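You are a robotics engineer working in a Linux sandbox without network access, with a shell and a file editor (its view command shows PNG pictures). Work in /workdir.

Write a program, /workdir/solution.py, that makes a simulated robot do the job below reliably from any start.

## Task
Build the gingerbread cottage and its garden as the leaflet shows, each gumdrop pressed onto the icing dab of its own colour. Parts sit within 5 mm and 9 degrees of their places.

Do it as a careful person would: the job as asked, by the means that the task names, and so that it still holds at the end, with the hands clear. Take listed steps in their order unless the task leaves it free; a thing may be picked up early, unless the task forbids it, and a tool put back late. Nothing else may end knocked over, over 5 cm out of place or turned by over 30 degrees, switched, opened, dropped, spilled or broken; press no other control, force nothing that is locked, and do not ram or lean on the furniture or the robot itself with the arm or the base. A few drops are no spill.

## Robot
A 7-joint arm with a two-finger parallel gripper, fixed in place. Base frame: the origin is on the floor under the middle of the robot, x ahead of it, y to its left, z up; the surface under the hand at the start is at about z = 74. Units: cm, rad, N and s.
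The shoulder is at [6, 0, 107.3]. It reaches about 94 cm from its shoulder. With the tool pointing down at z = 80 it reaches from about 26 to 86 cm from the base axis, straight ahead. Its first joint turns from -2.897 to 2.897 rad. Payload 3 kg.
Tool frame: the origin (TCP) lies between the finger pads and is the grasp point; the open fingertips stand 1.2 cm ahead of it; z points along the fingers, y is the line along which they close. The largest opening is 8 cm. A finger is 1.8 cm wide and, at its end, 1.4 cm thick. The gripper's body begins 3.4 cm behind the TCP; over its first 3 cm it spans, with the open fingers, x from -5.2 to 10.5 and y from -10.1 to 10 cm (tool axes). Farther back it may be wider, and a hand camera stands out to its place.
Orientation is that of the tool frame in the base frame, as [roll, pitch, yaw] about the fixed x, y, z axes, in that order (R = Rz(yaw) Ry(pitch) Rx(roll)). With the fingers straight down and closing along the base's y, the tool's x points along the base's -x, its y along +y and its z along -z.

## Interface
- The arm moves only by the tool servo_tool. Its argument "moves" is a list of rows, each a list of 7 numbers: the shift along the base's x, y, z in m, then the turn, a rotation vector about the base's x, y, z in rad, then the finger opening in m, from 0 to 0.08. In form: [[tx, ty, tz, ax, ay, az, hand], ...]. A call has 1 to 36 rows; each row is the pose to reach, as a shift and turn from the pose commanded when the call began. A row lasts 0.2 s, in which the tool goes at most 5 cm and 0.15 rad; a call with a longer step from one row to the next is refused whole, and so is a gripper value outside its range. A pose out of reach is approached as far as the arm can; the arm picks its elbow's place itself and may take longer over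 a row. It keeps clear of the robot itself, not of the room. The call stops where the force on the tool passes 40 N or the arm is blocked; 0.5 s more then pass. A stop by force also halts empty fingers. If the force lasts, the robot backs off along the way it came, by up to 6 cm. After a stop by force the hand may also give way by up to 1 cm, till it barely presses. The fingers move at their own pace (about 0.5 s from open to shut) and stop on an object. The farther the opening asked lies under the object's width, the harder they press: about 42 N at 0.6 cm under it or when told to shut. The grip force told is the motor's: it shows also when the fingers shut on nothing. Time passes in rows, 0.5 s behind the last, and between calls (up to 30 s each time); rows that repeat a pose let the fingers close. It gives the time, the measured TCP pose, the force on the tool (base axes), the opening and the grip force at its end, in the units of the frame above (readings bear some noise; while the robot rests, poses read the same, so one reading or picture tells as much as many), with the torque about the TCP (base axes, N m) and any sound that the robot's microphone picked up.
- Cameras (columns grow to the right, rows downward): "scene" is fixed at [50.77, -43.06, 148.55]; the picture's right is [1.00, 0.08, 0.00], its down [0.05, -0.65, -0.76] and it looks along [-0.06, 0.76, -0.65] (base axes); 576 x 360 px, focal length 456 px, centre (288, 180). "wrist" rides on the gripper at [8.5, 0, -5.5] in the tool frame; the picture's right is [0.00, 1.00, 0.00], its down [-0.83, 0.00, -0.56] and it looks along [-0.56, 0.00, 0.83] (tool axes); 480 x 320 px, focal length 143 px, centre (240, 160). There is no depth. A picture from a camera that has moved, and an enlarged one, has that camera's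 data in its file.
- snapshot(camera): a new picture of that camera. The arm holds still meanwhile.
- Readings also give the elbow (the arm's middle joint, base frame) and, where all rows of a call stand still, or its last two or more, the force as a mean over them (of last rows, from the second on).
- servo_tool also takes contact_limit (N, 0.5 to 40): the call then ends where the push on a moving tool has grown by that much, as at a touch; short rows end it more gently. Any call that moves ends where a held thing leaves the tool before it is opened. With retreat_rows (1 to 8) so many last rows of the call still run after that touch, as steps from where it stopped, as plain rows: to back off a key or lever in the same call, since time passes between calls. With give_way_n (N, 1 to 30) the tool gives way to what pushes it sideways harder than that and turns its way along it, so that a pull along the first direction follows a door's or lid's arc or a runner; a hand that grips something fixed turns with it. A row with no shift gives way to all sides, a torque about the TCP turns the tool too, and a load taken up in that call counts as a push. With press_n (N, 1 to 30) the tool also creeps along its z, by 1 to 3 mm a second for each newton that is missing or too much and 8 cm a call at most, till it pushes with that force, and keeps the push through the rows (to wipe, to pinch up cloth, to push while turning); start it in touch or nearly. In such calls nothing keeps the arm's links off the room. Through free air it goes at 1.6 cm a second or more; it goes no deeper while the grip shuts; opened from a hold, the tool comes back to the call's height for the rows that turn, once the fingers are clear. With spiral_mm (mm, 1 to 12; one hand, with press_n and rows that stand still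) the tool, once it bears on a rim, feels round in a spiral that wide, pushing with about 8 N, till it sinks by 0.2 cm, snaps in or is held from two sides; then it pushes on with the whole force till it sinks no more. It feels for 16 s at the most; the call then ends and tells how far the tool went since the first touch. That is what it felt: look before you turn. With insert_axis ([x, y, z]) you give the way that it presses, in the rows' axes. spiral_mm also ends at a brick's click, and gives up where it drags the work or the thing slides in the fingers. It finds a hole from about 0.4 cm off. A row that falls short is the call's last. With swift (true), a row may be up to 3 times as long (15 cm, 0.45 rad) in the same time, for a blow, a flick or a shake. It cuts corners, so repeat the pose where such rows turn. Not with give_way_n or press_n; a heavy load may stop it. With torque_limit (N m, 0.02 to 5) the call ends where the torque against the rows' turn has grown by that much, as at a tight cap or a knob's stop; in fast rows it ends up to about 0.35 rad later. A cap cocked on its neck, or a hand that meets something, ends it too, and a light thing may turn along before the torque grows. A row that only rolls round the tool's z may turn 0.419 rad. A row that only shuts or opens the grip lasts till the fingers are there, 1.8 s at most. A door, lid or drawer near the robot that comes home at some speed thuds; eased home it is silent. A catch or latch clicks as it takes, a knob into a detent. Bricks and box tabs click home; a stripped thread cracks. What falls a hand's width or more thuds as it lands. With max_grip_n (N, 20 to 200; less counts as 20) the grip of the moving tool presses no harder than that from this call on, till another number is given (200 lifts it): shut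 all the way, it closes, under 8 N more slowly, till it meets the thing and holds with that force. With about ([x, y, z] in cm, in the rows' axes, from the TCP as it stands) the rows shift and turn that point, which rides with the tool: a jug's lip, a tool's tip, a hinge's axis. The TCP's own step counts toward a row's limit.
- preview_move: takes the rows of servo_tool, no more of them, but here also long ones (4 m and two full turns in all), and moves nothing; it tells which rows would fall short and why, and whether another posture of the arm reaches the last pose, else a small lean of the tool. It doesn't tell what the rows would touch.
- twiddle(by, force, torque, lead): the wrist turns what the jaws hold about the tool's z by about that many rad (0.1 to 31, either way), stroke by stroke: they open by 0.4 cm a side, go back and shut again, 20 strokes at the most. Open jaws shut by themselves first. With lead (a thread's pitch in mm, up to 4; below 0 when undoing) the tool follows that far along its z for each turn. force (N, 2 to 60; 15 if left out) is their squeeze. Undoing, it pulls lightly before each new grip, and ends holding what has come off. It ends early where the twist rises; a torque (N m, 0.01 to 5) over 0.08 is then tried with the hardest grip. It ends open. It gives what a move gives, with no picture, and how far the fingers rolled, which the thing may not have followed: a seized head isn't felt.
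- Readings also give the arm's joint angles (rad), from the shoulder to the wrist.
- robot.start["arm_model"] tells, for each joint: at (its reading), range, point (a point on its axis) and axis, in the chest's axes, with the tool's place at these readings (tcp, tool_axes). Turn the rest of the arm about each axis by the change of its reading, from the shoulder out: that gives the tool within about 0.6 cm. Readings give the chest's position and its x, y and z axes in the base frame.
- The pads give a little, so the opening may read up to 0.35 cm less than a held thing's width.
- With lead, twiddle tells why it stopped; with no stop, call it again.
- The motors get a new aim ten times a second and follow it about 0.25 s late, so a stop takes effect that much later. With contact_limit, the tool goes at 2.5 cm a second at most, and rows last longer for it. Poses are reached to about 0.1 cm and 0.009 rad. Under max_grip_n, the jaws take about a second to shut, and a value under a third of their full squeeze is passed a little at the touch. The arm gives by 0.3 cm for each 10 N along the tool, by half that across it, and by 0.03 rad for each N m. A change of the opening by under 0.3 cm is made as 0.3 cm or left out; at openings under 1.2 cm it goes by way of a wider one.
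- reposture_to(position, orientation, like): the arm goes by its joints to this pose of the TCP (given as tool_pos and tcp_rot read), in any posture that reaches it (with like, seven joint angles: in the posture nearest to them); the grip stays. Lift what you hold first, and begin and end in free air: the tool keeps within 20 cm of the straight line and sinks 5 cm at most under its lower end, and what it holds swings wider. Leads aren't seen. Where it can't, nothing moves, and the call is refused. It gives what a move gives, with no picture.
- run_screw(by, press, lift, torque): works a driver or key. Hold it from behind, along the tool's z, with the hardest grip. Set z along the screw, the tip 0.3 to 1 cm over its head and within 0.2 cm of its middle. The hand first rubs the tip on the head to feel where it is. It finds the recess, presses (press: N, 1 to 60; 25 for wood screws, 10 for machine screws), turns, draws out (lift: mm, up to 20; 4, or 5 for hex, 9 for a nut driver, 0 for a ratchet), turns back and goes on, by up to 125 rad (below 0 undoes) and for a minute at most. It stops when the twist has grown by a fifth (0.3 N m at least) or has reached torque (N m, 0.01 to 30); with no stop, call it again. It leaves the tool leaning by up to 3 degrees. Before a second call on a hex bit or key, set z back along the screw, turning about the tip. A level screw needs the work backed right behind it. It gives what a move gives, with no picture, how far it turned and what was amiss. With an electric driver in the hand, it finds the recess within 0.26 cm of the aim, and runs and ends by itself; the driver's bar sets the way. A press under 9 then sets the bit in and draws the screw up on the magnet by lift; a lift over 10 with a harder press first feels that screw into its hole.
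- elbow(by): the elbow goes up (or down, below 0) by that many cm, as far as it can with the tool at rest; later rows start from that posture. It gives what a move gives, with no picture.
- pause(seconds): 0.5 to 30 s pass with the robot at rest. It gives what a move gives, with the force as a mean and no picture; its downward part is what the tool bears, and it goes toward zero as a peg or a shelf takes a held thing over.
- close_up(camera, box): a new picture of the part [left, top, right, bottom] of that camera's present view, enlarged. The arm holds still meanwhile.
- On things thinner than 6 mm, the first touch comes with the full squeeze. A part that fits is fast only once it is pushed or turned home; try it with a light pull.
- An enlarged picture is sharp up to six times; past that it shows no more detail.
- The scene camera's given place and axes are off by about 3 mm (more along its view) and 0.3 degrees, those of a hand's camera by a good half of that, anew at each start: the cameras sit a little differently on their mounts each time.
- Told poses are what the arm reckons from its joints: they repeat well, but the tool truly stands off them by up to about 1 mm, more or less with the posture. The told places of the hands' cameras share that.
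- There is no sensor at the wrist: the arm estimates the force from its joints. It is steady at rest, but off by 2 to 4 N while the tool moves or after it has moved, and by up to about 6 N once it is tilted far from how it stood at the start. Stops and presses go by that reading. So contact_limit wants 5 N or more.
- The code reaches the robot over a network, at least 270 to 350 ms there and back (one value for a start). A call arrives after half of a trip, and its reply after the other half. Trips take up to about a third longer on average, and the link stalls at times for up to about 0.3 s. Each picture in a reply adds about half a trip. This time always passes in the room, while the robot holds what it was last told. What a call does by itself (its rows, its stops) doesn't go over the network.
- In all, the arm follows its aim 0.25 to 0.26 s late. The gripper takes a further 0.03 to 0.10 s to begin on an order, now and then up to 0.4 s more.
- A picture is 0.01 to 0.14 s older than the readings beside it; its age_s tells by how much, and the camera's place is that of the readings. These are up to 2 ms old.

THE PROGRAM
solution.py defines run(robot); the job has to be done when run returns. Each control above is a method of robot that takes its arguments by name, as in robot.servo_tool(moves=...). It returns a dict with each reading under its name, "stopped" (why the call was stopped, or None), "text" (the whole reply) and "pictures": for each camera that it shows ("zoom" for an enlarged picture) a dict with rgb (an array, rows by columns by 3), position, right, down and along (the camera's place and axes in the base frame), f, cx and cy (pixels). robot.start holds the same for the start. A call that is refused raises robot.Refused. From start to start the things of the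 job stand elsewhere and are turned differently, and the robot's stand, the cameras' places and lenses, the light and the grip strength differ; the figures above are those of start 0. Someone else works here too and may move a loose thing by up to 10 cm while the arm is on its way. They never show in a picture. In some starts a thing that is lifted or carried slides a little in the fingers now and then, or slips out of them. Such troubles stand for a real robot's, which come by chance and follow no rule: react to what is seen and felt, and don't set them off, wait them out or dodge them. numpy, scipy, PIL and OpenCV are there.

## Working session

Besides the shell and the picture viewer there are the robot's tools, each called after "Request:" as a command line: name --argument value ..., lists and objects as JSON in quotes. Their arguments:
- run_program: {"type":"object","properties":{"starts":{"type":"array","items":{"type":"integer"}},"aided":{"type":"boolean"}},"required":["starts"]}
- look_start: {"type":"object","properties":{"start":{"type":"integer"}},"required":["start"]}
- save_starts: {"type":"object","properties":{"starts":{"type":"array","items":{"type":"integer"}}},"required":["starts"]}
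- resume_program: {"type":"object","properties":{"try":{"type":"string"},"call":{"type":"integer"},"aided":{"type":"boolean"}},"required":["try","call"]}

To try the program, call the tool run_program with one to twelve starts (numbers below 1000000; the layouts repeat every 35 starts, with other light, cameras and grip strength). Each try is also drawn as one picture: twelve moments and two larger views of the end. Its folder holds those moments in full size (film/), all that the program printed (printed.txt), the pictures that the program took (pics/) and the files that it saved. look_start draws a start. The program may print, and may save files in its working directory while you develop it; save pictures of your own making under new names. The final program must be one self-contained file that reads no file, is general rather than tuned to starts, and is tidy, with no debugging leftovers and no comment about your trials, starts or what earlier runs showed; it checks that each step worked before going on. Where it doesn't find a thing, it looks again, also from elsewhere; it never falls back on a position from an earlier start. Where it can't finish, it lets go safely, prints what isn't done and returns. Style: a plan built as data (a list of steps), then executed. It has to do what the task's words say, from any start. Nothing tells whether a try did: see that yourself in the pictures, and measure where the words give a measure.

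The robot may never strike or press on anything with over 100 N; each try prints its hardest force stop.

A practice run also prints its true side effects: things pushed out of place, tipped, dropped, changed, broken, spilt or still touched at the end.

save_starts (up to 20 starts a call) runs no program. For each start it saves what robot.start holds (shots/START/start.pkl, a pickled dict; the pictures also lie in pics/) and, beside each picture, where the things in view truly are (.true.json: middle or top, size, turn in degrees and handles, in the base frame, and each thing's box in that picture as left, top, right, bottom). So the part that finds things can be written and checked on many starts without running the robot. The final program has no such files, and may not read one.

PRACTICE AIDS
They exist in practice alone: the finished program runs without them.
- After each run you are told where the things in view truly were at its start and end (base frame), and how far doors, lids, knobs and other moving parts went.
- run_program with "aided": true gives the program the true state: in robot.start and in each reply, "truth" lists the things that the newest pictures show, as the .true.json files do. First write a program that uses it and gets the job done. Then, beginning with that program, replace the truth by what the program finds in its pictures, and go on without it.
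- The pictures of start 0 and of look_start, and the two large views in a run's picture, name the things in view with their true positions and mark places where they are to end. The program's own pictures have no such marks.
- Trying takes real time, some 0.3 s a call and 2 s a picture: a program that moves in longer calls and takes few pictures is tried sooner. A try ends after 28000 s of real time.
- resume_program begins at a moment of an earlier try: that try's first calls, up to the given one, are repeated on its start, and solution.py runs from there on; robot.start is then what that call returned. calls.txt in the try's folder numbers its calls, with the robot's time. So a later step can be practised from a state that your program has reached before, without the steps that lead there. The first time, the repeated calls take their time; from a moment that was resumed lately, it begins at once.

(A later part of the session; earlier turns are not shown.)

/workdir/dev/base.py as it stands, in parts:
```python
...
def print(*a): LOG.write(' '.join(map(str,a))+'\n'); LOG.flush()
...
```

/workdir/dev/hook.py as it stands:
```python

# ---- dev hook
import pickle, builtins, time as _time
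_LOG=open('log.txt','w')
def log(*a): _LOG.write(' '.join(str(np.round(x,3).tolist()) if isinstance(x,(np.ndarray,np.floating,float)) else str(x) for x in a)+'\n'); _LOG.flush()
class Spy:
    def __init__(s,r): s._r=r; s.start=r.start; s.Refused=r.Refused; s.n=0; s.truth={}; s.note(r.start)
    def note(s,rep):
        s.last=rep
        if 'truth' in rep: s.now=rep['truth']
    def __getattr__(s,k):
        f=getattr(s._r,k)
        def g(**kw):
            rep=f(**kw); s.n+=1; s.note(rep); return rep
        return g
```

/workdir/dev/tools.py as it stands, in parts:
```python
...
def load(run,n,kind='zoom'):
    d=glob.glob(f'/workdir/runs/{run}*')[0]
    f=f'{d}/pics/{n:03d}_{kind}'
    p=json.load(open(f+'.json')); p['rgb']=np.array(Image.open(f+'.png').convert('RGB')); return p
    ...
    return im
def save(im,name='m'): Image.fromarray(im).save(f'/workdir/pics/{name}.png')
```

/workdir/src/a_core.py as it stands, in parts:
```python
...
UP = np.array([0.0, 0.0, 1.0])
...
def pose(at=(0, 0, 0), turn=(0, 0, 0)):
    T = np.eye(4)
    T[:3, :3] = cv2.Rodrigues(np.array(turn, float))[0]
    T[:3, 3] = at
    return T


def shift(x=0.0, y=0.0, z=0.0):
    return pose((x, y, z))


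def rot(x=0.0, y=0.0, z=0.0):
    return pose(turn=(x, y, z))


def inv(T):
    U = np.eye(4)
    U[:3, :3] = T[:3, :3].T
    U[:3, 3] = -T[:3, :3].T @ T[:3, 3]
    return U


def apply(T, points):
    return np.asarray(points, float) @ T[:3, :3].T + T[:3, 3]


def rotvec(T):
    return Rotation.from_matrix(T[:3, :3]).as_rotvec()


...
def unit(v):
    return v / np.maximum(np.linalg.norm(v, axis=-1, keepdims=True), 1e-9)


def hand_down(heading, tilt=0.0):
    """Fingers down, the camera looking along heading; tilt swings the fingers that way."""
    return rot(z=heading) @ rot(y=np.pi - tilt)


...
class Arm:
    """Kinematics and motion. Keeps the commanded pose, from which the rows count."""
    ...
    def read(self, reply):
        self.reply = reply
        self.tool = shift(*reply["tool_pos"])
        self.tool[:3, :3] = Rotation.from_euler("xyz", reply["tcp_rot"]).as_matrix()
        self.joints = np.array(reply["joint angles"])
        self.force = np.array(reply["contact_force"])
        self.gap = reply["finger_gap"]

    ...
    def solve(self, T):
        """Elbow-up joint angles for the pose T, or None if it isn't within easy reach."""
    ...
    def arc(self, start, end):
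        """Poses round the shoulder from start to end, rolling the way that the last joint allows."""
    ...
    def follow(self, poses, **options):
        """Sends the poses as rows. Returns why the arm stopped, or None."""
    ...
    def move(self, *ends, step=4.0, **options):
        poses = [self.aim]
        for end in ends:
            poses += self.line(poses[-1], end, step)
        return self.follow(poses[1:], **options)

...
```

Request:
run_program --starts '[38,48,60,63,67,49]' --aided true

```text
start 38: the program ran to its end; ended at 119 s after 58 calls; force stops 0; side effects: none; picture: runs/023_start38/film.png
truly, at the start (base frame, cm): iced cake board middle [48.3, 31.2, 75.1], turned 54.0 degrees; gingerbread side wall middle [31.5, 45.2, 78.2], turned 45.0 degrees; doorway gable middle [26.1, 50.6, 79.7], turned 45.0 degrees; gingerbread roof panel middle [19.4, 74.3, 75.0], turned 16.0 degrees; gingerbread fence middle [75.1, 26.8, 76.9], turned 68.0 degrees; gingerbread side wall middle [34.2, 42.6, 78.2], turned 45.0 degrees; window gable middle [28.8, 47.9, 79.7], turned 45.0 degrees; gingerbread roof panel middle [14.1, 55.1, 75.0], turned -98.0 degrees; gingerbread fence middle [78.5, 25.4, 76.9], turned 68.0 degrees; forked tree half middle [88.5, 21.4, 78.8], turned 68.0 degrees; pointed tree half middle [85.1, 22.7, 79.1], turned 68.0 degrees; red gingerbread door middle [81.8, 24.1, 77.3], turned 68.0 degrees; wafer roll middle [55.4, 8.4, 74.7], turned -78.0 degrees; red gumdrop middle [86.6, 6.3, 75.0], turned 88.0 degrees; yellow gumdrop middle [63.7, 2.0, 75.0], turned 125.0 degrees; green gumdrop middle [66.6, 20.6, 75.5], turned -11.0 degrees
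truly, at the end (base frame, cm): iced cake board middle [48.3, 31.2, 75.1], turned 54.0 degrees; gingerbread side wall middle [31.5, 45.2, 78.2], turned 45.0 degrees; doorway gable middle [26.1, 50.6, 79.7], turned 45.0 degrees; gingerbread roof panel middle [19.4, 74.3, 75.0], turned 16.0 degrees; gingerbread fence middle [75.1, 26.8, 76.9], turned 68.0 degrees; gingerbread side wall middle [34.2, 42.6, 78.2], turned 45.0 degrees; window gable middle [28.8, 47.9, 79.7], turned 45.0 degrees; gingerbread roof panel middle [14.1, 55.1, 75.0], turned -98.0 degrees; gingerbread fence middle [78.5, 25.4, 76.9], turned 68.0 degrees; forked tree half middle [88.5, 21.4, 78.8], turned 68.0 degrees; pointed tree half middle [85.1, 22.7, 79.1], turned 68.0 degrees; red gingerbread door middle [81.8, 24.1, 77.3], turned 68.0 degrees; wafer roll middle [55.4, 8.4, 74.7], turned -78.0 degrees; red gumdrop middle [86.6, 6.3, 75.0], turned 88.0 degrees; yellow gumdrop middle [63.7, 2.0, 75.0], turned 125.0 degrees; green gumdrop middle [66.6, 20.6, 75.5], turned -11.0 degrees

start 48: the program ran to its end; ended at 146 s after 65 calls; force stops 0; side effects: none; picture: runs/023_start48/film.png
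truly, at the start (base frame, cm): iced cake board middle [36.1, 57.0, 75.1], turned 142.0 degrees; gingerbread side wall middle [17.1, 75.1, 78.2], turned 24.0 degrees; doorway gable middle [14.1, 82.1, 79.7], turned 24.0 degrees; gingerbread roof panel middle [0.3, 67.1, 75.0], turned 125.0 degrees; gingerbread fence middle [59.4, 49.7, 76.9], turned 70.0 degrees; gingerbread side wall middle [18.7, 71.7, 78.2], turned 24.0 degrees; window gable middle [15.6, 78.6, 79.7], turned 24.0 degrees; gingerbread roof panel middle [-11.8, 76.8, 75.0], turned 95.0 degrees; gingerbread fence middle [62.7, 48.4, 76.9], turned 70.0 degrees; forked tree half middle [72.9, 44.6, 78.8], turned 70.0 degrees; pointed tree half middle [69.5, 45.9, 79.1], turned 70.0 degrees; red gingerbread door middle [66.1, 47.1, 77.3], turned 70.0 degrees; wafer roll middle [59.5, 18.6, 75.0], turned 40.0 degrees; red gumdrop middle [33.5, 35.5, 75.0], turned 119.0 degrees; yellow gumdrop middle [38.3, 22.2, 75.0], turned 38.0 degrees; green gumdrop middle [72.4, 30.3, 75.0], turned 68.0 degrees
truly, at the end (base frame, cm): iced cake board middle [36.1, 57.0, 75.1], turned 142.0 degrees; gingerbread side wall middle [17.1, 75.1, 78.2], turned 24.0 degrees; doorway gable middle [14.1, 82.1, 79.7], turned 24.0 degrees; gingerbread roof panel middle [0.3, 67.1, 75.0], turned 125.0 degrees; gingerbread fence middle [59.4, 49.7, 76.9], turned 70.0 degrees; gingerbread side wall middle [18.7, 71.7, 78.2], turned 24.0 degrees; window gable middle [15.6, 78.6, 79.7], turned 24.0 degrees; gingerbread roof panel middle [-11.8, 76.8, 75.0], turned 95.0 degrees; gingerbread fence middle [62.7, 48.4, 76.9], turned 70.0 degrees; forked tree half middle [72.9, 44.6, 78.8], turned 70.0 degrees; pointed tree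 half middle [69.5, 45.9, 79.1], turned 70.0 degrees; red gingerbread door middle [66.1, 47.1, 77.3], turned 70.0 degrees; wafer roll middle [59.5, 18.6, 75.0], turned 40.0 degrees; red gumdrop middle [33.5, 35.5, 75.0], turned 119.0 degrees; yellow gumdrop middle [38.3, 22.2, 75.0], turned 38.0 degrees; green gumdrop middle [72.4, 30.3, 75.0], turned 68.0 degrees

start 60: the program ran to its end; ended at 119 s after 57 calls; force stops 0; side effects: none; picture: runs/023_start60/film.png
truly, at the start (base frame, cm): iced cake board middle [46.6, 54.2, 75.1], turned -39.0 degrees; gingerbread side wall middle [28.7, 70.6, 78.2], turned 47.0 degrees; doorway gable middle [23.2, 75.9, 79.7], turned 47.0 degrees; gingerbread roof panel middle [15.0, 58.2, 75.0], turned 57.0 degrees; gingerbread fence middle [63.2, 41.2, 76.9], turned 58.0 degrees; gingerbread side wall middle [31.5, 68.0, 78.2], turned 47.0 degrees; window gable middle [26.0, 73.3, 79.7], turned 47.0 degrees; gingerbread roof panel middle [7.0, 73.7, 75.0], turned -53.0 degrees; gingerbread fence middle [66.3, 39.3, 76.9], turned 58.0 degrees; forked tree half middle [75.5, 33.6, 78.8], turned 58.0 degrees; pointed tree half middle [72.4, 35.5, 79.1], turned 58.0 degrees; red gingerbread door middle [69.3, 37.4, 77.3], turned 58.0 degrees; wafer roll middle [63.5, 9.3, 74.7], turned -89.0 degrees; red gumdrop middle [37.4, 34.5, 75.0], turned -15.0 degrees; yellow gumdrop middle [29.6, 37.8, 75.0], turned -78.0 degrees; green gumdrop middle [55.6, 35.1, 75.5], turned 48.0 degrees
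truly, at the end (base frame, cm): iced cake board middle [46.6, 54.2, 75.1], turned -39.0 degrees; gingerbread side wall middle [28.7, 70.6, 78.2], turned 47.0 degrees; doorway gable middle [23.2, 75.9, 79.7], turned 47.0 degrees; gingerbread roof panel middle [15.0, 58.2, 75.0], turned 57.0 degrees; gingerbread fence middle [63.2, 41.2, 76.9], turned 58.0 degrees; gingerbread side wall middle [31.5, 68.0, 78.2], turned 47.0 degrees; window gable middle [26.0, 73.3, 79.7], turned 47.0 degrees; gingerbread roof panel middle [7.0, 73.7, 75.0], turned -53.0 degrees; gingerbread fence middle [66.3, 39.3, 76.9], turned 58.0 degrees; forked tree half middle [75.5, 33.6, 78.8], turned 58.0 degrees; pointed tree half middle [72.4, 35.5, 79.1], turned 58.0 degrees; red gingerbread door middle [69.3, 37.4, 77.3], turned 58.0 degrees; wafer roll middle [63.5, 9.3, 74.7], turned -89.0 degrees; red gumdrop middle [37.4, 34.5, 75.0], turned -15.0 degrees; yellow gumdrop middle [29.6, 37.8, 75.0], turned -78.0 degrees; green gumdrop middle [55.6, 35.1, 75.5], turned 48.0 degrees

start 63: the program ran to its end; ended at 109 s after 49 calls; force stops 0; side effects: none; picture: runs/023_start63/film.png
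truly, at the start (base frame, cm): iced cake board middle [54.3, 40.3, 75.1], turned -128.0 degrees; gingerbread side wall middle [44.6, 70.4, 78.2], turned 64.0 degrees; doorway gable middle [37.8, 73.7, 79.7], turned 64.0 degrees; gingerbread roof panel middle [32.0, 56.5, 75.0], turned 43.0 degrees; gingerbread fence middle [75.2, 34.3, 76.9], turned 80.0 degrees; gingerbread side wall middle [48.0, 68.7, 78.2], turned 64.0 degrees; window gable middle [41.2, 72.0, 79.7], turned 64.0 degrees; gingerbread roof panel middle [17.3, 68.6, 75.0], turned -42.0 degrees; gingerbread fence middle [78.7, 33.6, 76.9], turned 80.0 degrees; forked tree half middle [89.4, 31.7, 78.8], turned 80.0 degrees; pointed tree half middle [85.8, 32.4, 79.1], turned 80.0 degrees; red gingerbread door middle [82.3, 33.0, 77.3], turned 80.0 degrees; wafer roll middle [75.8, 6.8, 74.7], turned -8.0 degrees; red gumdrop middle [56.8, 16.0, 75.0], turned -138.0 degrees; yellow gumdrop middle [58.9, 19.5, 75.0], turned -62.0 degrees; green gumdrop middle [80.9, 15.1, 75.0], turned 5.0 degrees
truly, at the end (base frame, cm): iced cake board middle [54.3, 40.3, 75.1], turned -128.0 degrees; gingerbread side wall middle [44.6, 70.4, 78.2], turned 64.0 degrees; doorway gable middle [37.8, 73.7, 79.7], turned 64.0 degrees; gingerbread roof panel middle [32.0, 56.5, 75.0], turned 43.0 degrees; gingerbread fence middle [75.2, 34.3, 76.9], turned 80.0 degrees; gingerbread side wall middle [48.0, 68.7, 78.2], turned 64.0 degrees; window gable middle [41.2, 72.0, 79.7], turned 64.0 degrees; gingerbread roof panel middle [17.3, 68.6, 75.0], turned -42.0 degrees; gingerbread fence middle [78.7, 33.6, 76.9], turned 80.0 degrees; forked tree half middle [89.4, 31.7, 78.8], turned 80.0 degrees; pointed tree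 half middle [85.8, 32.4, 79.1], turned 80.0 degrees; red gingerbread door middle [82.3, 33.0, 77.3], turned 80.0 degrees; wafer roll middle [75.8, 6.8, 74.7], turned -8.0 degrees; red gumdrop middle [56.8, 16.0, 75.0], turned -138.0 degrees; yellow gumdrop middle [58.9, 19.5, 75.0], turned -62.0 degrees; green gumdrop middle [80.9, 15.1, 75.0], turned 5.0 degrees

start 67: the program ran to its end; ended at 123 s after 57 calls; force stops 0; side effects: none; picture: runs/023_start67/film.png
truly, at the start (base frame, cm): iced cake board middle [53.8, 47.3, 75.1], turned -53.0 degrees; gingerbread side wall middle [38.3, 72.9, 78.2], turned 37.0 degrees; doorway gable middle [33.7, 79.0, 79.7], turned 37.0 degrees; gingerbread roof panel middle [28.1, 59.7, 75.0], turned 33.0 degrees; gingerbread fence middle [72.3, 35.7, 76.9], turned 45.0 degrees; gingerbread side wall middle [40.6, 69.9, 78.2], turned 37.0 degrees; window gable middle [36.0, 75.9, 79.7], turned 37.0 degrees; gingerbread roof panel middle [11.9, 69.4, 75.0], turned 42.0 degrees; gingerbread fence middle [74.8, 33.1, 76.9], turned 45.0 degrees; forked tree half middle [82.5, 25.5, 78.8], turned 45.0 degrees; pointed tree half middle [79.9, 28.0, 79.1], turned 45.0 degrees; red gingerbread door middle [77.4, 30.6, 77.3], turned 45.0 degrees; wafer roll middle [55.6, 22.4, 74.7], turned -44.0 degrees; red gumdrop middle [70.6, 8.4, 75.0], turned -61.0 degrees; yellow gumdrop middle [83.7, 38.3, 75.0], turned -10.0 degrees; green gumdrop middle [73.2, 23.5, 75.5], turned -80.0 degrees
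truly, at the end (base frame, cm): iced cake board middle [53.8, 47.3, 75.1], turned -53.0 degrees; gingerbread side wall middle [38.3, 72.9, 78.2], turned 37.0 degrees; doorway gable middle [33.7, 79.0, 79.7], turned 37.0 degrees; gingerbread roof panel middle [28.1, 59.7, 75.0], turned 33.0 degrees; gingerbread fence middle [72.3, 35.7, 76.9], turned 45.0 degrees; gingerbread side wall middle [40.6, 69.9, 78.2], turned 37.0 degrees; window gable middle [36.0, 75.9, 79.7], turned 37.0 degrees; gingerbread roof panel middle [11.9, 69.4, 75.0], turned 42.0 degrees; gingerbread fence middle [74.8, 33.1, 76.9], turned 45.0 degrees; forked tree half middle [82.5, 25.5, 78.8], turned 45.0 degrees; pointed tree half middle [79.9, 28.0, 79.1], turned 45.0 degrees; red gingerbread door middle [77.4, 30.6, 77.3], turned 45.0 degrees; wafer roll middle [55.6, 22.4, 74.7], turned -44.0 degrees; red gumdrop middle [70.6, 8.4, 75.0], turned -61.0 degrees; yellow gumdrop middle [83.7, 38.3, 75.0], turned -10.0 degrees; green gumdrop middle [73.2, 23.5, 75.5], turned -80.0 degrees

start 49: the program ran to its end; ended at 125 s after 58 calls; force stops 0; side effects: none; picture: runs/023_start49/film.png
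truly, at the start (base frame, cm): iced cake board middle [48.5, 56.1, 75.1], turned -44.0 degrees; gingerbread side wall middle [27.0, 74.1, 78.2], turned 43.0 degrees; doorway gable middle [21.9, 79.6, 79.7], turned 43.0 degrees; gingerbread roof panel middle [18.0, 60.7, 75.0], turned 55.0 degrees; gingerbread fence middle [64.7, 45.5, 76.9], turned 48.0 degrees; gingerbread side wall middle [29.6, 71.3, 78.2], turned 43.0 degrees; window gable middle [24.4, 76.9, 79.7], turned 43.0 degrees; gingerbread roof panel middle [3.1, 83.0, 75.0], turned -175.0 degrees; gingerbread fence middle [67.4, 43.1, 76.9], turned 48.0 degrees; forked tree half middle [75.4, 35.8, 78.8], turned 48.0 degrees; pointed tree half middle [72.7, 38.2, 79.1], turned 48.0 degrees; red gingerbread door middle [70.0, 40.7, 77.3], turned 48.0 degrees; wafer roll middle [52.3, 25.6, 74.7], turned -132.0 degrees; red gumdrop middle [26.7, 45.8, 75.0], turned 164.0 degrees; yellow gumdrop middle [59.2, 29.4, 75.5], turned -166.0 degrees; green gumdrop middle [61.3, 37.4, 75.5], turned -114.0 degrees
truly, at the end (base frame, cm): iced cake board middle [48.5, 56.1, 75.1], turned -44.0 degrees; gingerbread side wall middle [27.0, 74.1, 78.2], turned 43.0 degrees; doorway gable middle [21.9, 79.6, 79.7], turned 43.0 degrees; gingerbread roof panel middle [18.0, 60.7, 75.0], turned 55.0 degrees; gingerbread fence middle [64.7, 45.5, 76.9], turned 48.0 degrees; gingerbread side wall middle [29.6, 71.3, 78.2], turned 43.0 degrees; window gable middle [24.4, 76.9, 79.7], turned 43.0 degrees; gingerbread roof panel middle [3.1, 83.0, 75.0], turned -175.0 degrees; gingerbread fence middle [67.4, 43.1, 76.9], turned 48.0 degrees; forked tree half middle [75.4, 35.8, 78.8], turned 48.0 degrees; pointed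 tree half middle [72.7, 38.2, 79.1], turned 48.0 degrees; red gingerbread door middle [70.0, 40.7, 77.3], turned 48.0 degrees; wafer roll middle [52.3, 25.6, 74.7], turned -132.0 degrees; red gumdrop middle [26.7, 45.8, 75.0], turned 164.0 degrees; yellow gumdrop middle [59.2, 29.4, 75.5], turned -166.0 degrees; green gumdrop middle [61.3, 37.4, 75.5], turned -114.0 degrees
```

```bash
cd /workdir; head -12 runs/023_start48/log.txt | cut -c1-220; cat > dev/ds.py <<'E'
import pickle,glob,numpy as np,cv2
from PIL import Image
def data(s,run='023'): return pickle.load(open(f'/workdir/runs/{run}_start{s}/data.pkl','rb'))
def sheet(ims,cols,tags=None,scale=1,name='m'):
    ims=[cv2.resize(i,None,fx=scale,fy=scale,interpolation=cv2.INTER_AREA if scale<1 else cv2.INTER_CUBIC) for i in ims]
    h=max(i.shape[0] for i in ims); w=max(i.shape[1] for i in ims)
    W=np.zeros((h*((len(ims)+cols-1)//cols),w*cols,3),np.uint8)
    for k,i in enumerate(ims):
        if i.ndim==2: i=np.dstack([i]*3)
        i=i.copy()
        if tags: cv2.putText(i,str(tags[k]),(3,12),0,.45,(0,255,255),1)
        W[k//cols*h:k//cols*h+i.shape[0],k%cols*w:k%cols*w+i.shape[1]]=i
    Image.fromarray(W).save(f'/workdir/pics/{name}.png')
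E
python3 - <<'E'
import sys; sys.path.insert(0,'/workdir/dev')
from ds import *
D,T=data(48)
sheet([d['pic']['rgb'] for d in D],5,[d['tag'] for d in D],.6)
E
```

```text
go None [0.013, -0.016, 0.036] [0.003, 0.001, 0.004] [0.599, 0.51, -0.016, 1.33, 0.009, 1.6, -0.009] [0.588, 0.511, -0.0, 1.328, -0.0, 1.603, -0.001]
go None [-0.077, -0.01, -0.044] [0.0, -0.004, 0.004] [0.935, 0.515, 0.206, 1.335, -0.093, 1.6, 0.052] [1.085, 0.511, -0.0, 1.328, -0.0, 1.603, -0.001]
go None [-0.01, -0.022, -0.024] [-0.003, -0.001, -0.001] [1.302, 0.541, 0.382, 1.323, -0.168, 1.618, 0.101] [1.581, 0.511, -0.0, 1.328, -0.0, 1.603, -0.001]
go None [-0.022, -0.044, -0.114] [-0.002, 0.005, 0.002] [0.976, 0.908, 0.187, 1.035, -0.136, 1.513, 0.054] [1.085, 0.898, -0.0, 1.036, -0.0, 1.507, -0.001]
go None [0.021, -0.023, 0.0] [-0.001, 0.001, -0.003] [0.653, 0.44, 0.468, 1.799, -0.236, 0.958, -1.464] [1.07, 0.398, -0.0, 1.805, -0.0, 0.938, -1.615]
go None [-0.002, -0.037, -0.024] [0.001, -0.002, 0.002] [0.389, 0.344, 0.649, 2.29, -0.62, 0.325, -2.642] [1.106, 0.262, -0.017, 2.324, -0.035, 0.256, -3.063]
go None [0.017, -0.009, 0.03] [-0.001, 0.001, -0.001] [1.072, 0.396, 0.031, 1.808, -0.016, 0.941, 1.525] [1.1, 0.394, -0.0, 1.81, 0.0, 0.937, 1.514]
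go None [0.053, -0.048, 0.016] [-0.0, -0.001, -0.002] [0.717, 0.62, 0.833, 1.747, -0.665, 0.733, -2.742] [1.437, 0.445, 0.0, 1.781, 0.0, 0.615, -3.142]
go None [0.0, -0.05, -0.03] [0.003, 0.001, -0.0] [1.337, 0.827, 0.131, 1.19, -0.105, 1.126, 1.052] [1.424, 0.828, -0.0, 1.182, 0.0, 1.132, 1.005]
go None [0.01, -0.06, 0.02] [0.003, 0.001, 0.004] [1.339, 0.904, 0.127, 1.213, -0.113, 1.028, 1.054] [1.424, 0.904, -0.0, 1.206, 0.0, 1.032, 1.005]
go None [-0.01, -0.14, -0.01] [0.005, 0.002, 0.002] [1.295, 0.784, 0.129, 1.429, -0.11, 0.93, 1.031] [1.395, 0.784, -0.0, 1.421, 0.0, 0.936, 0.976]
go None [-0.04, -0.06, 0.0] [-0.004, 0.0, -0.002] [1.529, 1.084, -0.002, 0.757, -0.29, 1.183, 1.206] None
```

View /workdir/pics/m.png

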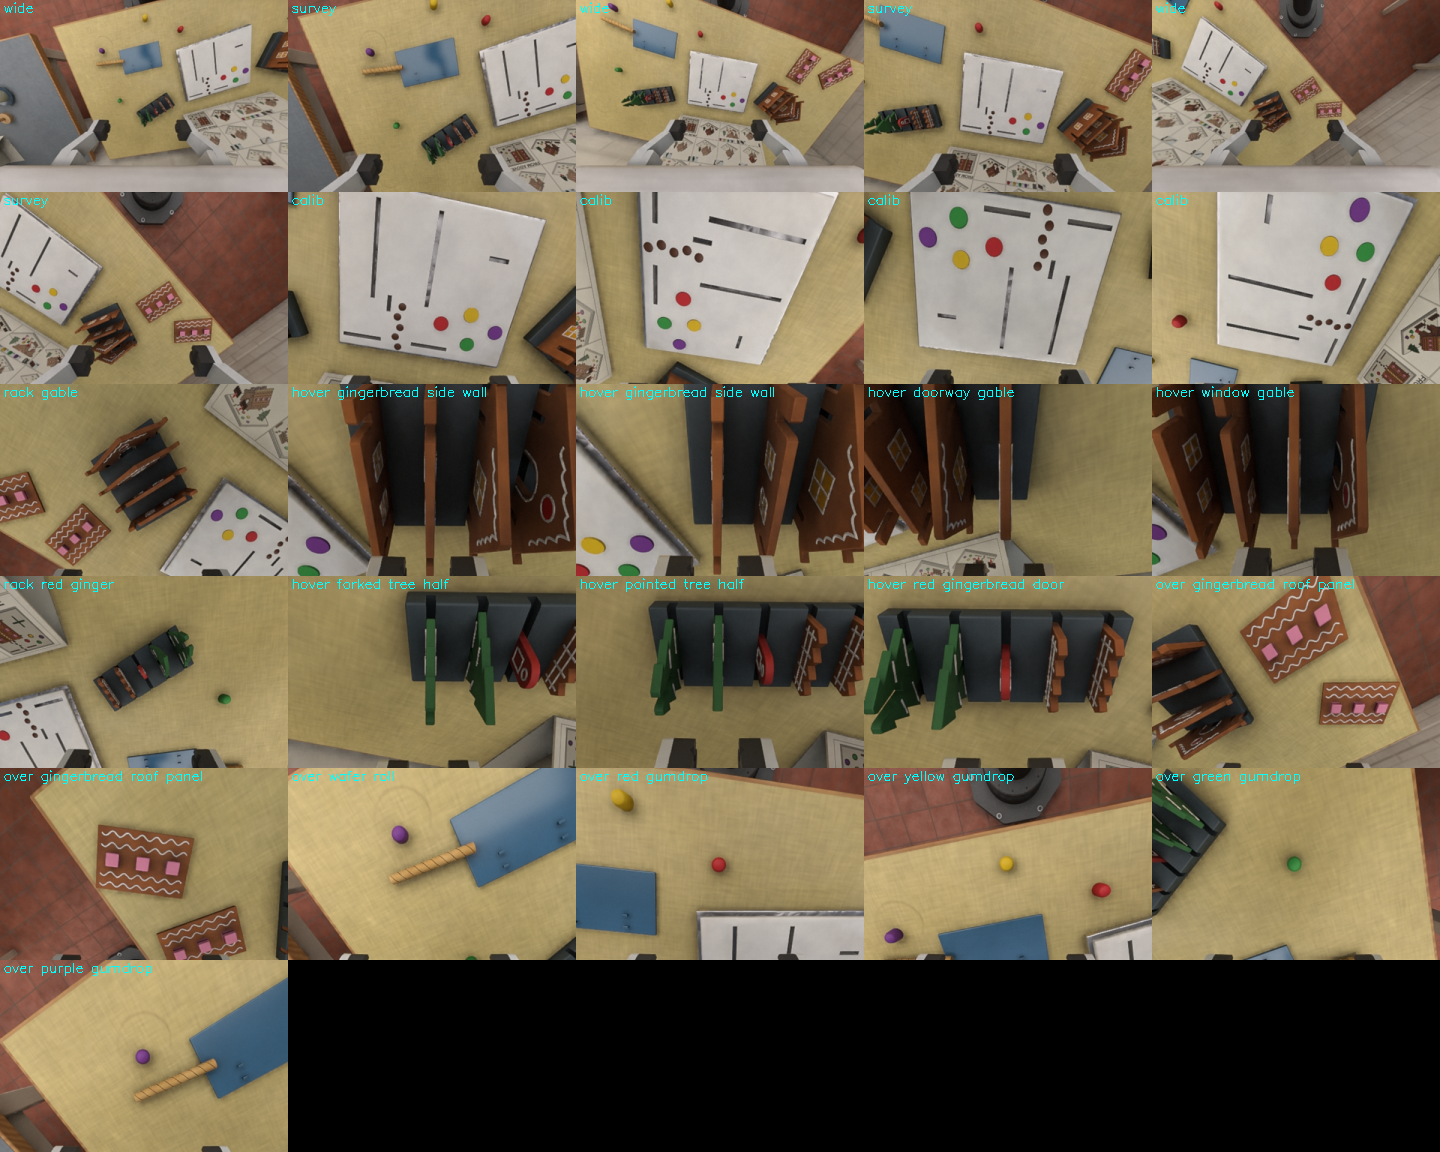

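```bash
cd /workdir; cat > src/b_shapes.py <<'E'


# ------------------------------------------------------------------ shapes

class Prism:
    """An outline in the x-y plane of `frame`, drawn out along its z from low to high."""

    def __init__(self, colour, outline, low, high, frame=np.eye(4)):
        outline = np.array(outline, float)
        ahead = np.roll(outline, -1, 0)
        if (outline[:, 0] * ahead[:, 1] - outline[:, 1] * ahead[:, 0]).sum() < 0:
            outline = outline[::-1]
        self.colour, self.outline, self.low, self.high, self.frame = colour, outline, low, high, frame
        self.sides = np.roll(outline, -1, 0) - outline
        self.rings = apply(frame, [[[x, y, z] for x, y in outline] for z in (low, high)])

    def placed(self, T):
        return Prism(self.colour, self.outline, self.low, self.high, T @ self.frame)

    def edges(self, pitch):
        """Points along the edges, each with the edge's direction and its two faces' normals."""
        normals = unit(np.c_[self.sides[:, 1], -self.sides[:, 0], np.zeros(len(self.sides))]) @ self.frame[:3, :3].T
        axis, rows = self.frame[:3, 2], []
        for k, normal in enumerate(normals):
            (a, b), (c, d) = self.rings[:, k], self.rings[:, (k + 1) % len(normals)]
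            for start, end, other in ((a, c, -axis), (b, d, axis), (a, b, normals[k - 1])):
                length = np.linalg.norm(end - start)
                if length > 0.22:
                    count = max(1, round(length / pitch))
                    for share in (np.arange(count) + 1) / (count + 1):
                        rows.append([start + share * (end - start), (end - start) / length, normal, other])
        return np.array(rows)

    def cloud(self, pitch=0.7):
        """Points over both ends and the edges, for clearances."""
        low, high = self.outline.min(0), self.outline.max(0)
        grid = np.mgrid[low[0] + 0.2:high[0]:1.5 * pitch, low[1] + 0.2:high[1]:1.5 * pitch].reshape(2, -1).T
        grid = grid[self.contains(grid)]
        ends = [apply(self.frame, np.c_[grid, np.full(len(grid), z)]) for z in (self.low, self.high)]
        return np.concatenate([*self.rings, self.edges(pitch)[:, 0], *ends])

    def crossings(self, a, b):
        way, to = (b - a)[:, None], self.outline[None] - a[:, None]
        det = way[..., 0] * self.sides[:, 1] - way[..., 1] * self.sides[:, 0] + 1e-12
        t = (to[..., 0] * self.sides[:, 1] - to[..., 1] * self.sides[:, 0]) / det
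        s = (to[..., 0] * way[..., 1] - to[..., 1] * way[..., 0]) / det
        return ((t >= 0) & (t < 1) & (s >= 0) & (s < 1)).sum(1)

    def contains(self, points):
        return self.crossings(points, points + [313.7, 171.3]) % 2 == 1

    def hides(self, eye, points):
        """Which of the points can't be seen from eye because of this prism."""
        back = inv(self.frame)
        eye, way = apply(back, eye), apply(back, points) - apply(back, eye)
        ends = (np.array([[self.low], [self.high]]) - eye[2]) / (way[:, 2] + 1e-12)
        near, far = np.maximum(ends.min(0), 0), np.minimum(ends.max(0), 1)
        a, b = (eye[:2] + way[:, :2] * np.clip(t, 0, 1)[:, None] for t in (near, far))
        return (near < far) & ((self.crossings(a, b) > 0) | self.contains(a))


def rectangle(x0, x1, y0, y1):
    return [(x0, y0), (x1, y0), (x1, y1), (x0, y1)]


def block(colour, x0, x1, y0, y1, z0, z1):
    return Prism(colour, rectangle(x0, x1, y0, y1), z0, z1)


def circle(radius, x=0.0, y=0.0, count=16):
    angles = np.arange(count) * 2 * np.pi / count
    return np.c_[x + radius * np.cos(angles), y + radius * np.sin(angles)]


def plate(colour, half):
    """An upright biscuit, given by the right half of its outline, with its foot's middle at the origin."""
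    outline = half + [(-x, z) for x, z in half[::-1] if x]
    return [Prism(colour, outline, -0.3, 0.3, rot(x=np.pi / 2))]


def notch(x, mouth, floor):
    lip = mouth + np.sign(floor - mouth) * 0.28
    return [(x - 0.53, mouth), (x - 0.34, lip), (x - 0.34, floor), (x + 0.34, floor), (x + 0.34, lip), (x + 0.53, mouth)]


GABLE = notch(4.2, 0, 3.1) + [(5.8, 0), (5.8, 2.8), (6.67, 3.35), (7.78, 4.62), (7.22, 5.1), (6.56, 4.48), (0.2, 9.8)]
BOUGHS = [(1.4, 1.2), (3.2, 1.2), (1.8, 3.4), (2.6, 3.4), (1.35, 5.4), (1.9, 5.4)]
SHAPES = {
    "wall": plate("biscuit", [(6.4, 0), (6.4, 6.9)] + notch(4.8, 6.9, 3.9)[::-1]),
    "window gable": plate("biscuit", GABLE),
    "doorway gable": plate("biscuit", [(0, 4.3), (0.92, 3.92), (1.3, 3.0), (1.3, 0)] + GABLE),
    "door": plate("red", [(1.2, 0), (1.2, 3.9), (1.11, 4.36), (0.85, 4.75), (0.46, 5.01), (0, 5.1)]),
    "forked tree": plate("green", [(1.4, 0)] + [(x, z + 1) for x, z in BOUGHS] + [(0.95, 8)] + notch(0, 8, 4.4)[:2:-1]),
    "pointed tree": plate("green", notch(0, 0, 3.6)[3:] + [(1.4, 0)] + BOUGHS + [(0, 8.6)]),
    "fence": plate("biscuit", [(3, 0), (3, 3.4), (2.25, 4.2), (1.5, 3.4), (0.75, 4.2), (0, 3.4)]),
    "roof": [block("biscuit", -4.15, 4.15, -6.4, 6.4, 0, 0.6)]
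    + [block("pink", -0.83, 0.83, y - 0.83, y + 0.83, 0.6, 2.0) for y in (-4, 0, 4)],
}
E
cat > src/c_view.py <<'E'


# ------------------------------------------------------------------ pictures

class View:
    """One picture with its camera."""

    def __init__(self, picture, amend=np.eye(4)):
        self.told = shift(*picture["position"])
        self.told[:3, :3] = Rotation.from_matrix(np.array([picture[k] for k in ("right", "down", "along")]).T).as_matrix()
        self.T = self.told @ amend
        self.f, self.centre = picture["f"], np.array([picture["cx"], picture["cy"]], float)
        self.rgb = np.asarray(picture["rgb"], np.float32)

    @property
    def eye(self):
        return self.T[:3, 3]

    def project(self, points):
        local = apply(inv(self.T), points)
        return self.centre - 0.5 + self.f * local[..., :2] / np.maximum(local[..., 2:], 0.05)

    def sample(self, image, pixels):
        pixels = pixels.astype(np.float32)
        return cv2.remap(image, pixels[..., 0], pixels[..., 1], cv2.INTER_LINEAR)
E
cat > dev/lib.py <<'E'
import glob,sys
sys.path.insert(0,'/workdir/dev')
_src=''.join(open(f).read() for f in sorted(glob.glob('/workdir/src/*.py')))
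open('/tmp/all_src.py','w').write(_src)
exec(compile(_src,'/tmp/all_src.py','exec'))
from ds import *
np.set_printoptions(precision=3,suppress=True,linewidth=170)
MOUNT0=np.eye(4); MOUNT0[:3,:3]=Rotation.from_matrix(np.array([[0,1,0],[-.827,0,-.5622],[-.5622,0,.827]]).T).as_matrix(); MOUNT0[:3,3]=[8.5,0,-5.5]
STARTS=[38,48,60,63,67,49]
E
cat > dev/cal1.py <<'E'
from lib import *
from scipy.optimize import least_squares
# slots: cx,cy,half x,half y
S0=np.array([[-8.45,3.5,.33,6.45],[-.05,3.5,.33,6.45],[-5.84,-3.37,.33,1.25],[9.24,5.5,1.44,.33],[-9.74,-9.5,3.04,.33],[1.44,-9.5,3.04,.33]])
D0=np.array([[2.72,-5.19,1.2],[7.25,-2.97,1.2],[7.75,-7.95,1.2],[11.83,-5.19,1.2]])
def samples(S,Dd,hd):
    P=[];N=[];I=[]
    for k,(cx,cy,hx,hy) in enumerate(S):
        for sg in (-1,1):
            for t in np.linspace(-1,1,int(S0[k,3]*5)+2)[1:-1]: P.append([cx+sg*hx,cy+t*hy,0]);N.append([sg,0,0]);I.append(k)
            for t in np.linspace(-1,1,int(S0[k,2]*5)+2)[1:-1]: P.append([cx+t*hx,cy+sg*hy,0]);N.append([0,sg,0]);I.append(k)
    for k,(cx,cy,r) in enumerate(Dd):
        for a in np.arange(24)*np.pi/12: P.append([cx+r*np.cos(a),cy+r*np.sin(a),hd]);N.append([np.cos(a),np.sin(a),0]);I.append(6+k)
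    return np.array(P),np.array(N),np.array(I)
def meas(v,P,N,reach):
    uv=v.project(P); t=unit(v.project(P+.01*np.cross(UP,N))-uv); n=np.c_[t[:,1],-t[:,0]]
    n*=np.sign(((v.project(P+.01*N)-uv)*n).sum(1))[:,None]
    s=np.arange(-reach-3,reach+3.01,.25)
    pr=v.sample(v.rgb.min(2),uv[:,None]+s[None,:,None]*n[:,None])
    g=ndimage.gaussian_filter1d(pr,2.5,axis=1,order=1)*4
    g[:,abs(s)>reach]=0
    k=np.clip(g.argmax(1),1,len(s)-2); i=np.arange(len(P)); a,b,c=g[i,k-1],g[i,k],g[i,k+1]
    off=s[k]+.25*np.clip(.5*(a-c)/(a-2*b+c-1e-9),-1,1)
    ok=(b>8)&(uv>6).all(1)&(uv<[474,314]).all(1)&(abs(off)<reach-.3)
    return uv+off[:,None]*n,n,ok
data_=[]
for s in STARTS:
    D,T=data(s); b=[t for t in T if 'board' in t['name']][0]
    data_.append(([View(d['pic']) for d in D if d['tag']=='calib'],shift(*b['centre'][:2],76)@rot(z=np.radians(b['yaw'])),[d['tool'] for d in D if d['tag']=='calib']))
def unpack(x):
    return S0+x[:24].reshape(6,4),D0+x[24:36].reshape(4,3),.1+x[36],x[37:].reshape(len(STARTS),-1)
x=np.zeros(37+len(STARTS)*(10+24))
def geo(x):
    S,Dd,hd,Y=unpack(x); P,N,I=samples(S,Dd,hd)
    for (V,B,_),y in zip(data_,Y):
        Bm=B@pose(y[:3],[0,0,y[3]/20])
        for j,v in enumerate(V):
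            e=y[10+6*j:16+6*j]
            v.T=v.told@pose(y[4:7],y[7:10]/20)@pose(e[:3],e[3:]/20)
            yield v,apply(Bm,P),N@Bm[:3,:3].T,I
for reach in (5,2.5,1.5):
    M=[meas(v,P,N,reach) for v,P,N,I in geo(x)]
    def res(x):
        r=[np.where(ok,((v.project(P)-q)*n).sum(1),0)/.3 for (v,P,N,I),(q,n,ok) in zip(geo(x),M)]
        r=np.concatenate(r); r=np.sign(r)*np.sqrt(np.log1p(r*r))
        Y=unpack(x)[3]
        return np.r_[r,x[:37]/.3,(Y[:,:2]/.03).ravel(),Y[:,2]/.3,Y[:,3]/.1,(Y[:,4:10]/.2).ravel(),(Y[:,10:]/.03).ravel(),(unpack(x)[0][1,0]-unpack(x)[0][0,0]-8.4)/.002]
    x=least_squares(res,x,max_nfev=8).x
S,Dd,hd,Y=unpack(x); print(S,Dd,hd,sep='\n')
for (V,B,tl),y in zip(data_,Y):
    true=inv(MOUNT0)@np.mean([inv(t)@v.told for v,t in zip(V,tl)],0)
    print('board',y[:4],'amend',y[4:7],y[7:10]*50,'told-nom',true[:3,3],rotvec(true)*1000,'per view',y[10:].std())
r=res(x)[:-200]; print(np.median(abs(r[r!=0])))
E
cd dev; time python3 cal1.py
```

```text
[[-8.668  3.474  0.327  6.463]
 [-0.269  3.477  0.33   6.466]
 [-6.066 -3.426  0.325  1.262]
 [ 9.038  5.478  1.464  0.328]
 [-9.964 -9.527  3.06   0.322]
 [ 1.232 -9.528  3.057  0.323]]
[[ 2.531 -5.225  1.232]
 [ 7.032 -3.025  1.24 ]
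 [ 7.532 -8.024  1.236]
 [11.634 -5.226  1.233]]
0.01472278267062127
board [-0.07  -0.067  0.245  0.094] amend [-0.173  0.038 -0.047] [ 0.093  2.693 -5.625] told-nom [-0.006  0.031 -0.085] [-0.449 -0.125  0.316] per view 0.04232726443309276
board [-0.039 -0.039 -0.013  0.037] amend [ 0.134 -0.031 -0.065] [ 0.707 -0.997  4.15 ] told-nom [ 0.005  0.015 -0.071] [-1.036 -0.213 -0.525] per view 0.008724603191031924
board [0.062 0.035 0.117 0.061] amend [-0.132  0.017 -0.066] [-0.777 -0.059 -1.046] told-nom [ 0.035 -0.007 -0.07 ] [ 0.376 -0.086  0.813] per view 0.014204270630659216
board [ 0.029 -0.011  0.063 -0.081] amend [-0.072  0.108 -0.011] [ 0.045  0.833 -0.715] told-nom [ 0.007  0.024 -0.058] [-0.778 -0.08  -0.778] per view 0.01384605238707373
board [-0.031  0.079  0.148  0.079] amend [ 0.067  0.025 -0.128] [-1.481 -2.349  1.189] told-nom [ 0.003 -0.04  -0.099] [0.022 0.119 0.337] per view 0.013973406192205376
board [ 0.027 -0.    -0.011 -0.051] amend [ 0.012 -0.158 -0.047] [-1.576  2.467 -7.031] told-nom [ 0.007  0.019 -0.058] [ 0.098 -0.103 -1.075] per view 0.007781813755839815
0.3722699532882734
real	0m15.097s
user	0m20.494s
sys	0m0.233s
```

```bash
cd /workdir/dev; cat > cal2.py <<'E'
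from lib import *
for s in STARTS[:2]:
    D,T=data(s)
    for d in D[0:22:2]+D[7:10:2]:
        v=View(d['pic']); N=d['tool']@MOUNT0
        print(s,d['tag'][:8].ljust(8),'world',v.told[:3,3]-N[:3,3],rotvec(v.told@inv(N))*1000,'cam',(inv(N)@v.told)[:3,3],rotvec(inv(N)@v.told)*1000)
E
python3 cal2.py
```

```text
38 wide     world [ 0.028 -0.172  0.077] [ 2.313 -2.199  1.268] cam [-0.172  0.045 -0.067] [-2.259  2.527 -0.551]
38 wide     world [ 0.019 -0.116  0.117] [ 3.396  0.696 -0.809] cam [-0.105 -0.017 -0.127] [-1.447  2.768  1.708]
38 wide     world [ 0.026 -0.135  0.096] [ 1.279 -0.271  0.036] cam [-0.068 -0.086 -0.127] [-1.299  0.153  0.014]
38 calib    world [ 0.036 -0.148  0.087] [ 1.552 -2.064  0.069] cam [-0.14 -0.03 -0.1 ] [-2.582  0.052 -0.055]
38 calib    world [-0.004 -0.115  0.157] [ 1.209 -0.393  0.604] cam [ 0.093  0.111 -0.129] [ 1.005 -0.572 -0.803]
38 rack gab world [ 0.006 -0.166  0.053] [ 2.354 -1.403 -1.132] cam [-0.081 -0.122 -0.094] [-2.735 -0.495  1.031]
38 hover gi world [ 0.007 -0.141  0.077] [ 0.662 -1.234 -0.685] cam [-0.105 -0.035 -0.117] [-1.339 -0.723  0.337]
38 hover wi world [ 0.013 -0.137  0.107] [ 1.317 -0.549  1.516] cam [-0.106 -0.012 -0.138] [-1.322  1.302 -0.944]
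38 hover po world [ 0.027 -0.106  0.107] [ 1.052 -0.109  1.99 ] cam [-0.065  0.029 -0.136] [-1.013  1.741 -1.011]
38 over gin world [ 0.031 -0.166  0.104] [ 1.797 -0.124 -0.384] cam [ 0.06   0.181 -0.053] [ 1.789 -0.304  0.315]
38 over waf world [ 0.067 -0.149  0.084] [ 0.88  -1.506  1.48 ] cam [-0.158  0.064 -0.069] [-1.633  1.015 -1.24 ]
38 calib    world [ 0.004 -0.172  0.083] [ 1.374 -1.465 -2.038] cam [ 0.103 -0.067 -0.146] [-0.182 -2.799  0.565]
38 calib    world [ 0.01  -0.136  0.033] [ 2.057 -2.459  0.289] cam [-0.081  0.11   0.035] [-0.035  2.817  1.557]
48 wide     world [ 0.069  0.024 -0.02 ] [-0.455 -0.881 -1.785] cam [-0.019  0.062  0.04 ] [-0.483 -1.355  1.45 ]
48 wide     world [0.162 0.036 0.127] [ 0.634  0.553 -1.01 ] cam [-0.128  0.14  -0.089] [-0.302  0.451  1.197]
48 wide     world [0.11  0.051 0.054] [-0.362  2.546  0.435] cam [-0.11   0.064 -0.037] [0.336 2.566 0.323]
48 calib    world [0.07  0.026 0.158] [ 2.068 -2.13   0.933] cam [-0.049  0.099 -0.135] [-2.818 -0.614 -1.17 ]
48 calib    world [0.091 0.048 0.051] [-0.316  1.363 -1.366] cam [ 0.055 -0.069 -0.074] [-0.959 -1.373  1.009]
48 rack gab world [-0.006  0.084 -0.006] [-0.438 -0.378  0.905] cam [-0.017 -0.081 -0.018] [-0.382  0.68  -0.739]
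48 hover gi world [0.077 0.079 0.06 ] [-1.757 -0.644  1.158] cam [0.041 0.118 0.008] [ 0.136 -0.893 -2.007]
48 hover wi world [0.037 0.013 0.   ] [ 0.718 -0.019  1.53 ] cam [-0.003  0.032  0.022] [-0.31   1.396 -0.901]
48 hover fo world [0.083 0.039 0.038] [-0.424  0.817  0.425] cam [-0.065  0.07   0.027] [0.676 0.722 0.221]
48 hover re world [0.07  0.048 0.027] [0.421 1.155 0.585] cam [-0.049  0.072  0.017] [-0.     1.345  0.21 ]
48 over gin world [0.11  0.059 0.076] [ 0.811  1.487 -0.465] cam [ 0.121 -0.009 -0.083] [ 1.124 -1.348  0.065]
48 calib    world [0.066 0.028 0.04 ] [ 0.594  0.37  -0.319] cam [-0.054 -0.016 -0.059] [-0.596 -0.484  0.056]
48 calib    world [0.053 0.05  0.04 ] [0.291 0.125 2.56 ] cam [ 0.067  0.046 -0.017] [ 0.228  1.618 -1.996]
```

```bash
cd /workdir; cat > dev/d2.py <<'E'
MOUNT=np.eye(4); MOUNT[:3,:3]=np.array([[0,1,0],[-.827,0,-.5622],[-.5622,0,.827]]).T; MOUNT[:3,3]=[8.5,0,-5.5]
def run(robot):
    robot=Spy(robot); arm=Arm(robot); D=[]
    b=[t for t in robot.start['truth'] if 'board' in t['name']][0]
    B=shift(*b['centre'][:2],76)@rot(z=np.radians(b['yaw']))
    rng=np.random.default_rng(1)
    for hd,at in ((0,(11,-5.5,8)),(np.pi/2,(-4.5,0,8))):
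        E=B@shift(*at)@hand_down(hd)
        if arm.solve(E) is None: continue
        arm.follow(arm.arc(arm.aim,shift(z=10)@E)); arm.move(E)
        for k in range(26):
            kind='micro' if k<14 else 'hop'
            if k<14: arm.move(shift(*rng.normal(size=3)*rng.choice([.02,.05,.1]))@arm.aim)
            else:
                N=shift(*rng.normal(size=2)*.04,0)@E
                arm.move(shift(z=1)@N,shift(z=1)@N,N,step=.4)
            p=robot.close_up(camera='wrist',box=[90,10,390,210])['pictures']['zoom']
            D.append(dict(tag=kind,pic=p,tool=arm.tool.copy(),aim=arm.aim.copy(),hd=hd))
        arm.move(shift(z=10)@E)
    pickle.dump((D,B),open('data.pkl','wb'))
E
cat src/a_core.py dev/hook.py dev/d2.py > solution.py
```

```text
(no output)
```

Request:
run_program --starts '[38]' --aided true

```text
start 38: the program ran to its end; ended at 122 s after 110 calls; force stops 0; side effects: none; picture: runs/024_start38/film.png
truly, at the start (base frame, cm): iced cake board middle [48.3, 31.2, 75.1], turned 54.0 degrees; gingerbread side wall middle [31.5, 45.2, 78.2], turned 45.0 degrees; doorway gable middle [26.1, 50.6, 79.7], turned 45.0 degrees; gingerbread roof panel middle [19.4, 74.3, 75.0], turned 16.0 degrees; gingerbread fence middle [75.1, 26.8, 76.9], turned 68.0 degrees; gingerbread side wall middle [34.2, 42.6, 78.2], turned 45.0 degrees; window gable middle [28.8, 47.9, 79.7], turned 45.0 degrees; gingerbread roof panel middle [14.1, 55.1, 75.0], turned -98.0 degrees; gingerbread fence middle [78.5, 25.4, 76.9], turned 68.0 degrees; forked tree half middle [88.5, 21.4, 78.8], turned 68.0 degrees; pointed tree half middle [85.1, 22.7, 79.1], turned 68.0 degrees; red gingerbread door middle [81.8, 24.1, 77.3], turned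 68.0 degrees; wafer roll middle [55.4, 8.4, 74.7], turned -78.0 degrees; red gumdrop middle [86.6, 6.3, 75.0], turned 88.0 degrees; yellow gumdrop middle [63.7, 2.0, 75.0], turned 125.0 degrees; green gumdrop middle [66.6, 20.6, 75.5], turned -11.0 degrees
truly, at the end (base frame, cm): iced cake board middle [48.3, 31.2, 75.1], turned 54.0 degrees; gingerbread side wall middle [31.5, 45.2, 78.2], turned 45.0 degrees; doorway gable middle [26.1, 50.6, 79.7], turned 45.0 degrees; gingerbread roof panel middle [19.4, 74.3, 75.0], turned 16.0 degrees; gingerbread fence middle [75.1, 26.8, 76.9], turned 68.0 degrees; gingerbread side wall middle [34.2, 42.6, 78.2], turned 45.0 degrees; window gable middle [28.8, 47.9, 79.7], turned 45.0 degrees; gingerbread roof panel middle [14.1, 55.1, 75.0], turned -98.0 degrees; gingerbread fence middle [78.5, 25.4, 76.9], turned 68.0 degrees; forked tree half middle [88.5, 21.4, 78.8], turned 68.0 degrees; pointed tree half middle [85.1, 22.7, 79.1], turned 68.0 degrees; red gingerbread door middle [81.8, 24.1, 77.3], turned 68.0 degrees; wafer roll middle [55.4, 8.4, 74.7], turned -78.0 degrees; red gumdrop middle [86.6, 6.3, 75.0], turned 88.0 degrees; yellow gumdrop middle [63.7, 2.0, 75.0], turned 125.0 degrees; green gumdrop middle [66.6, 20.6, 75.5], turned -11.0 degrees
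```

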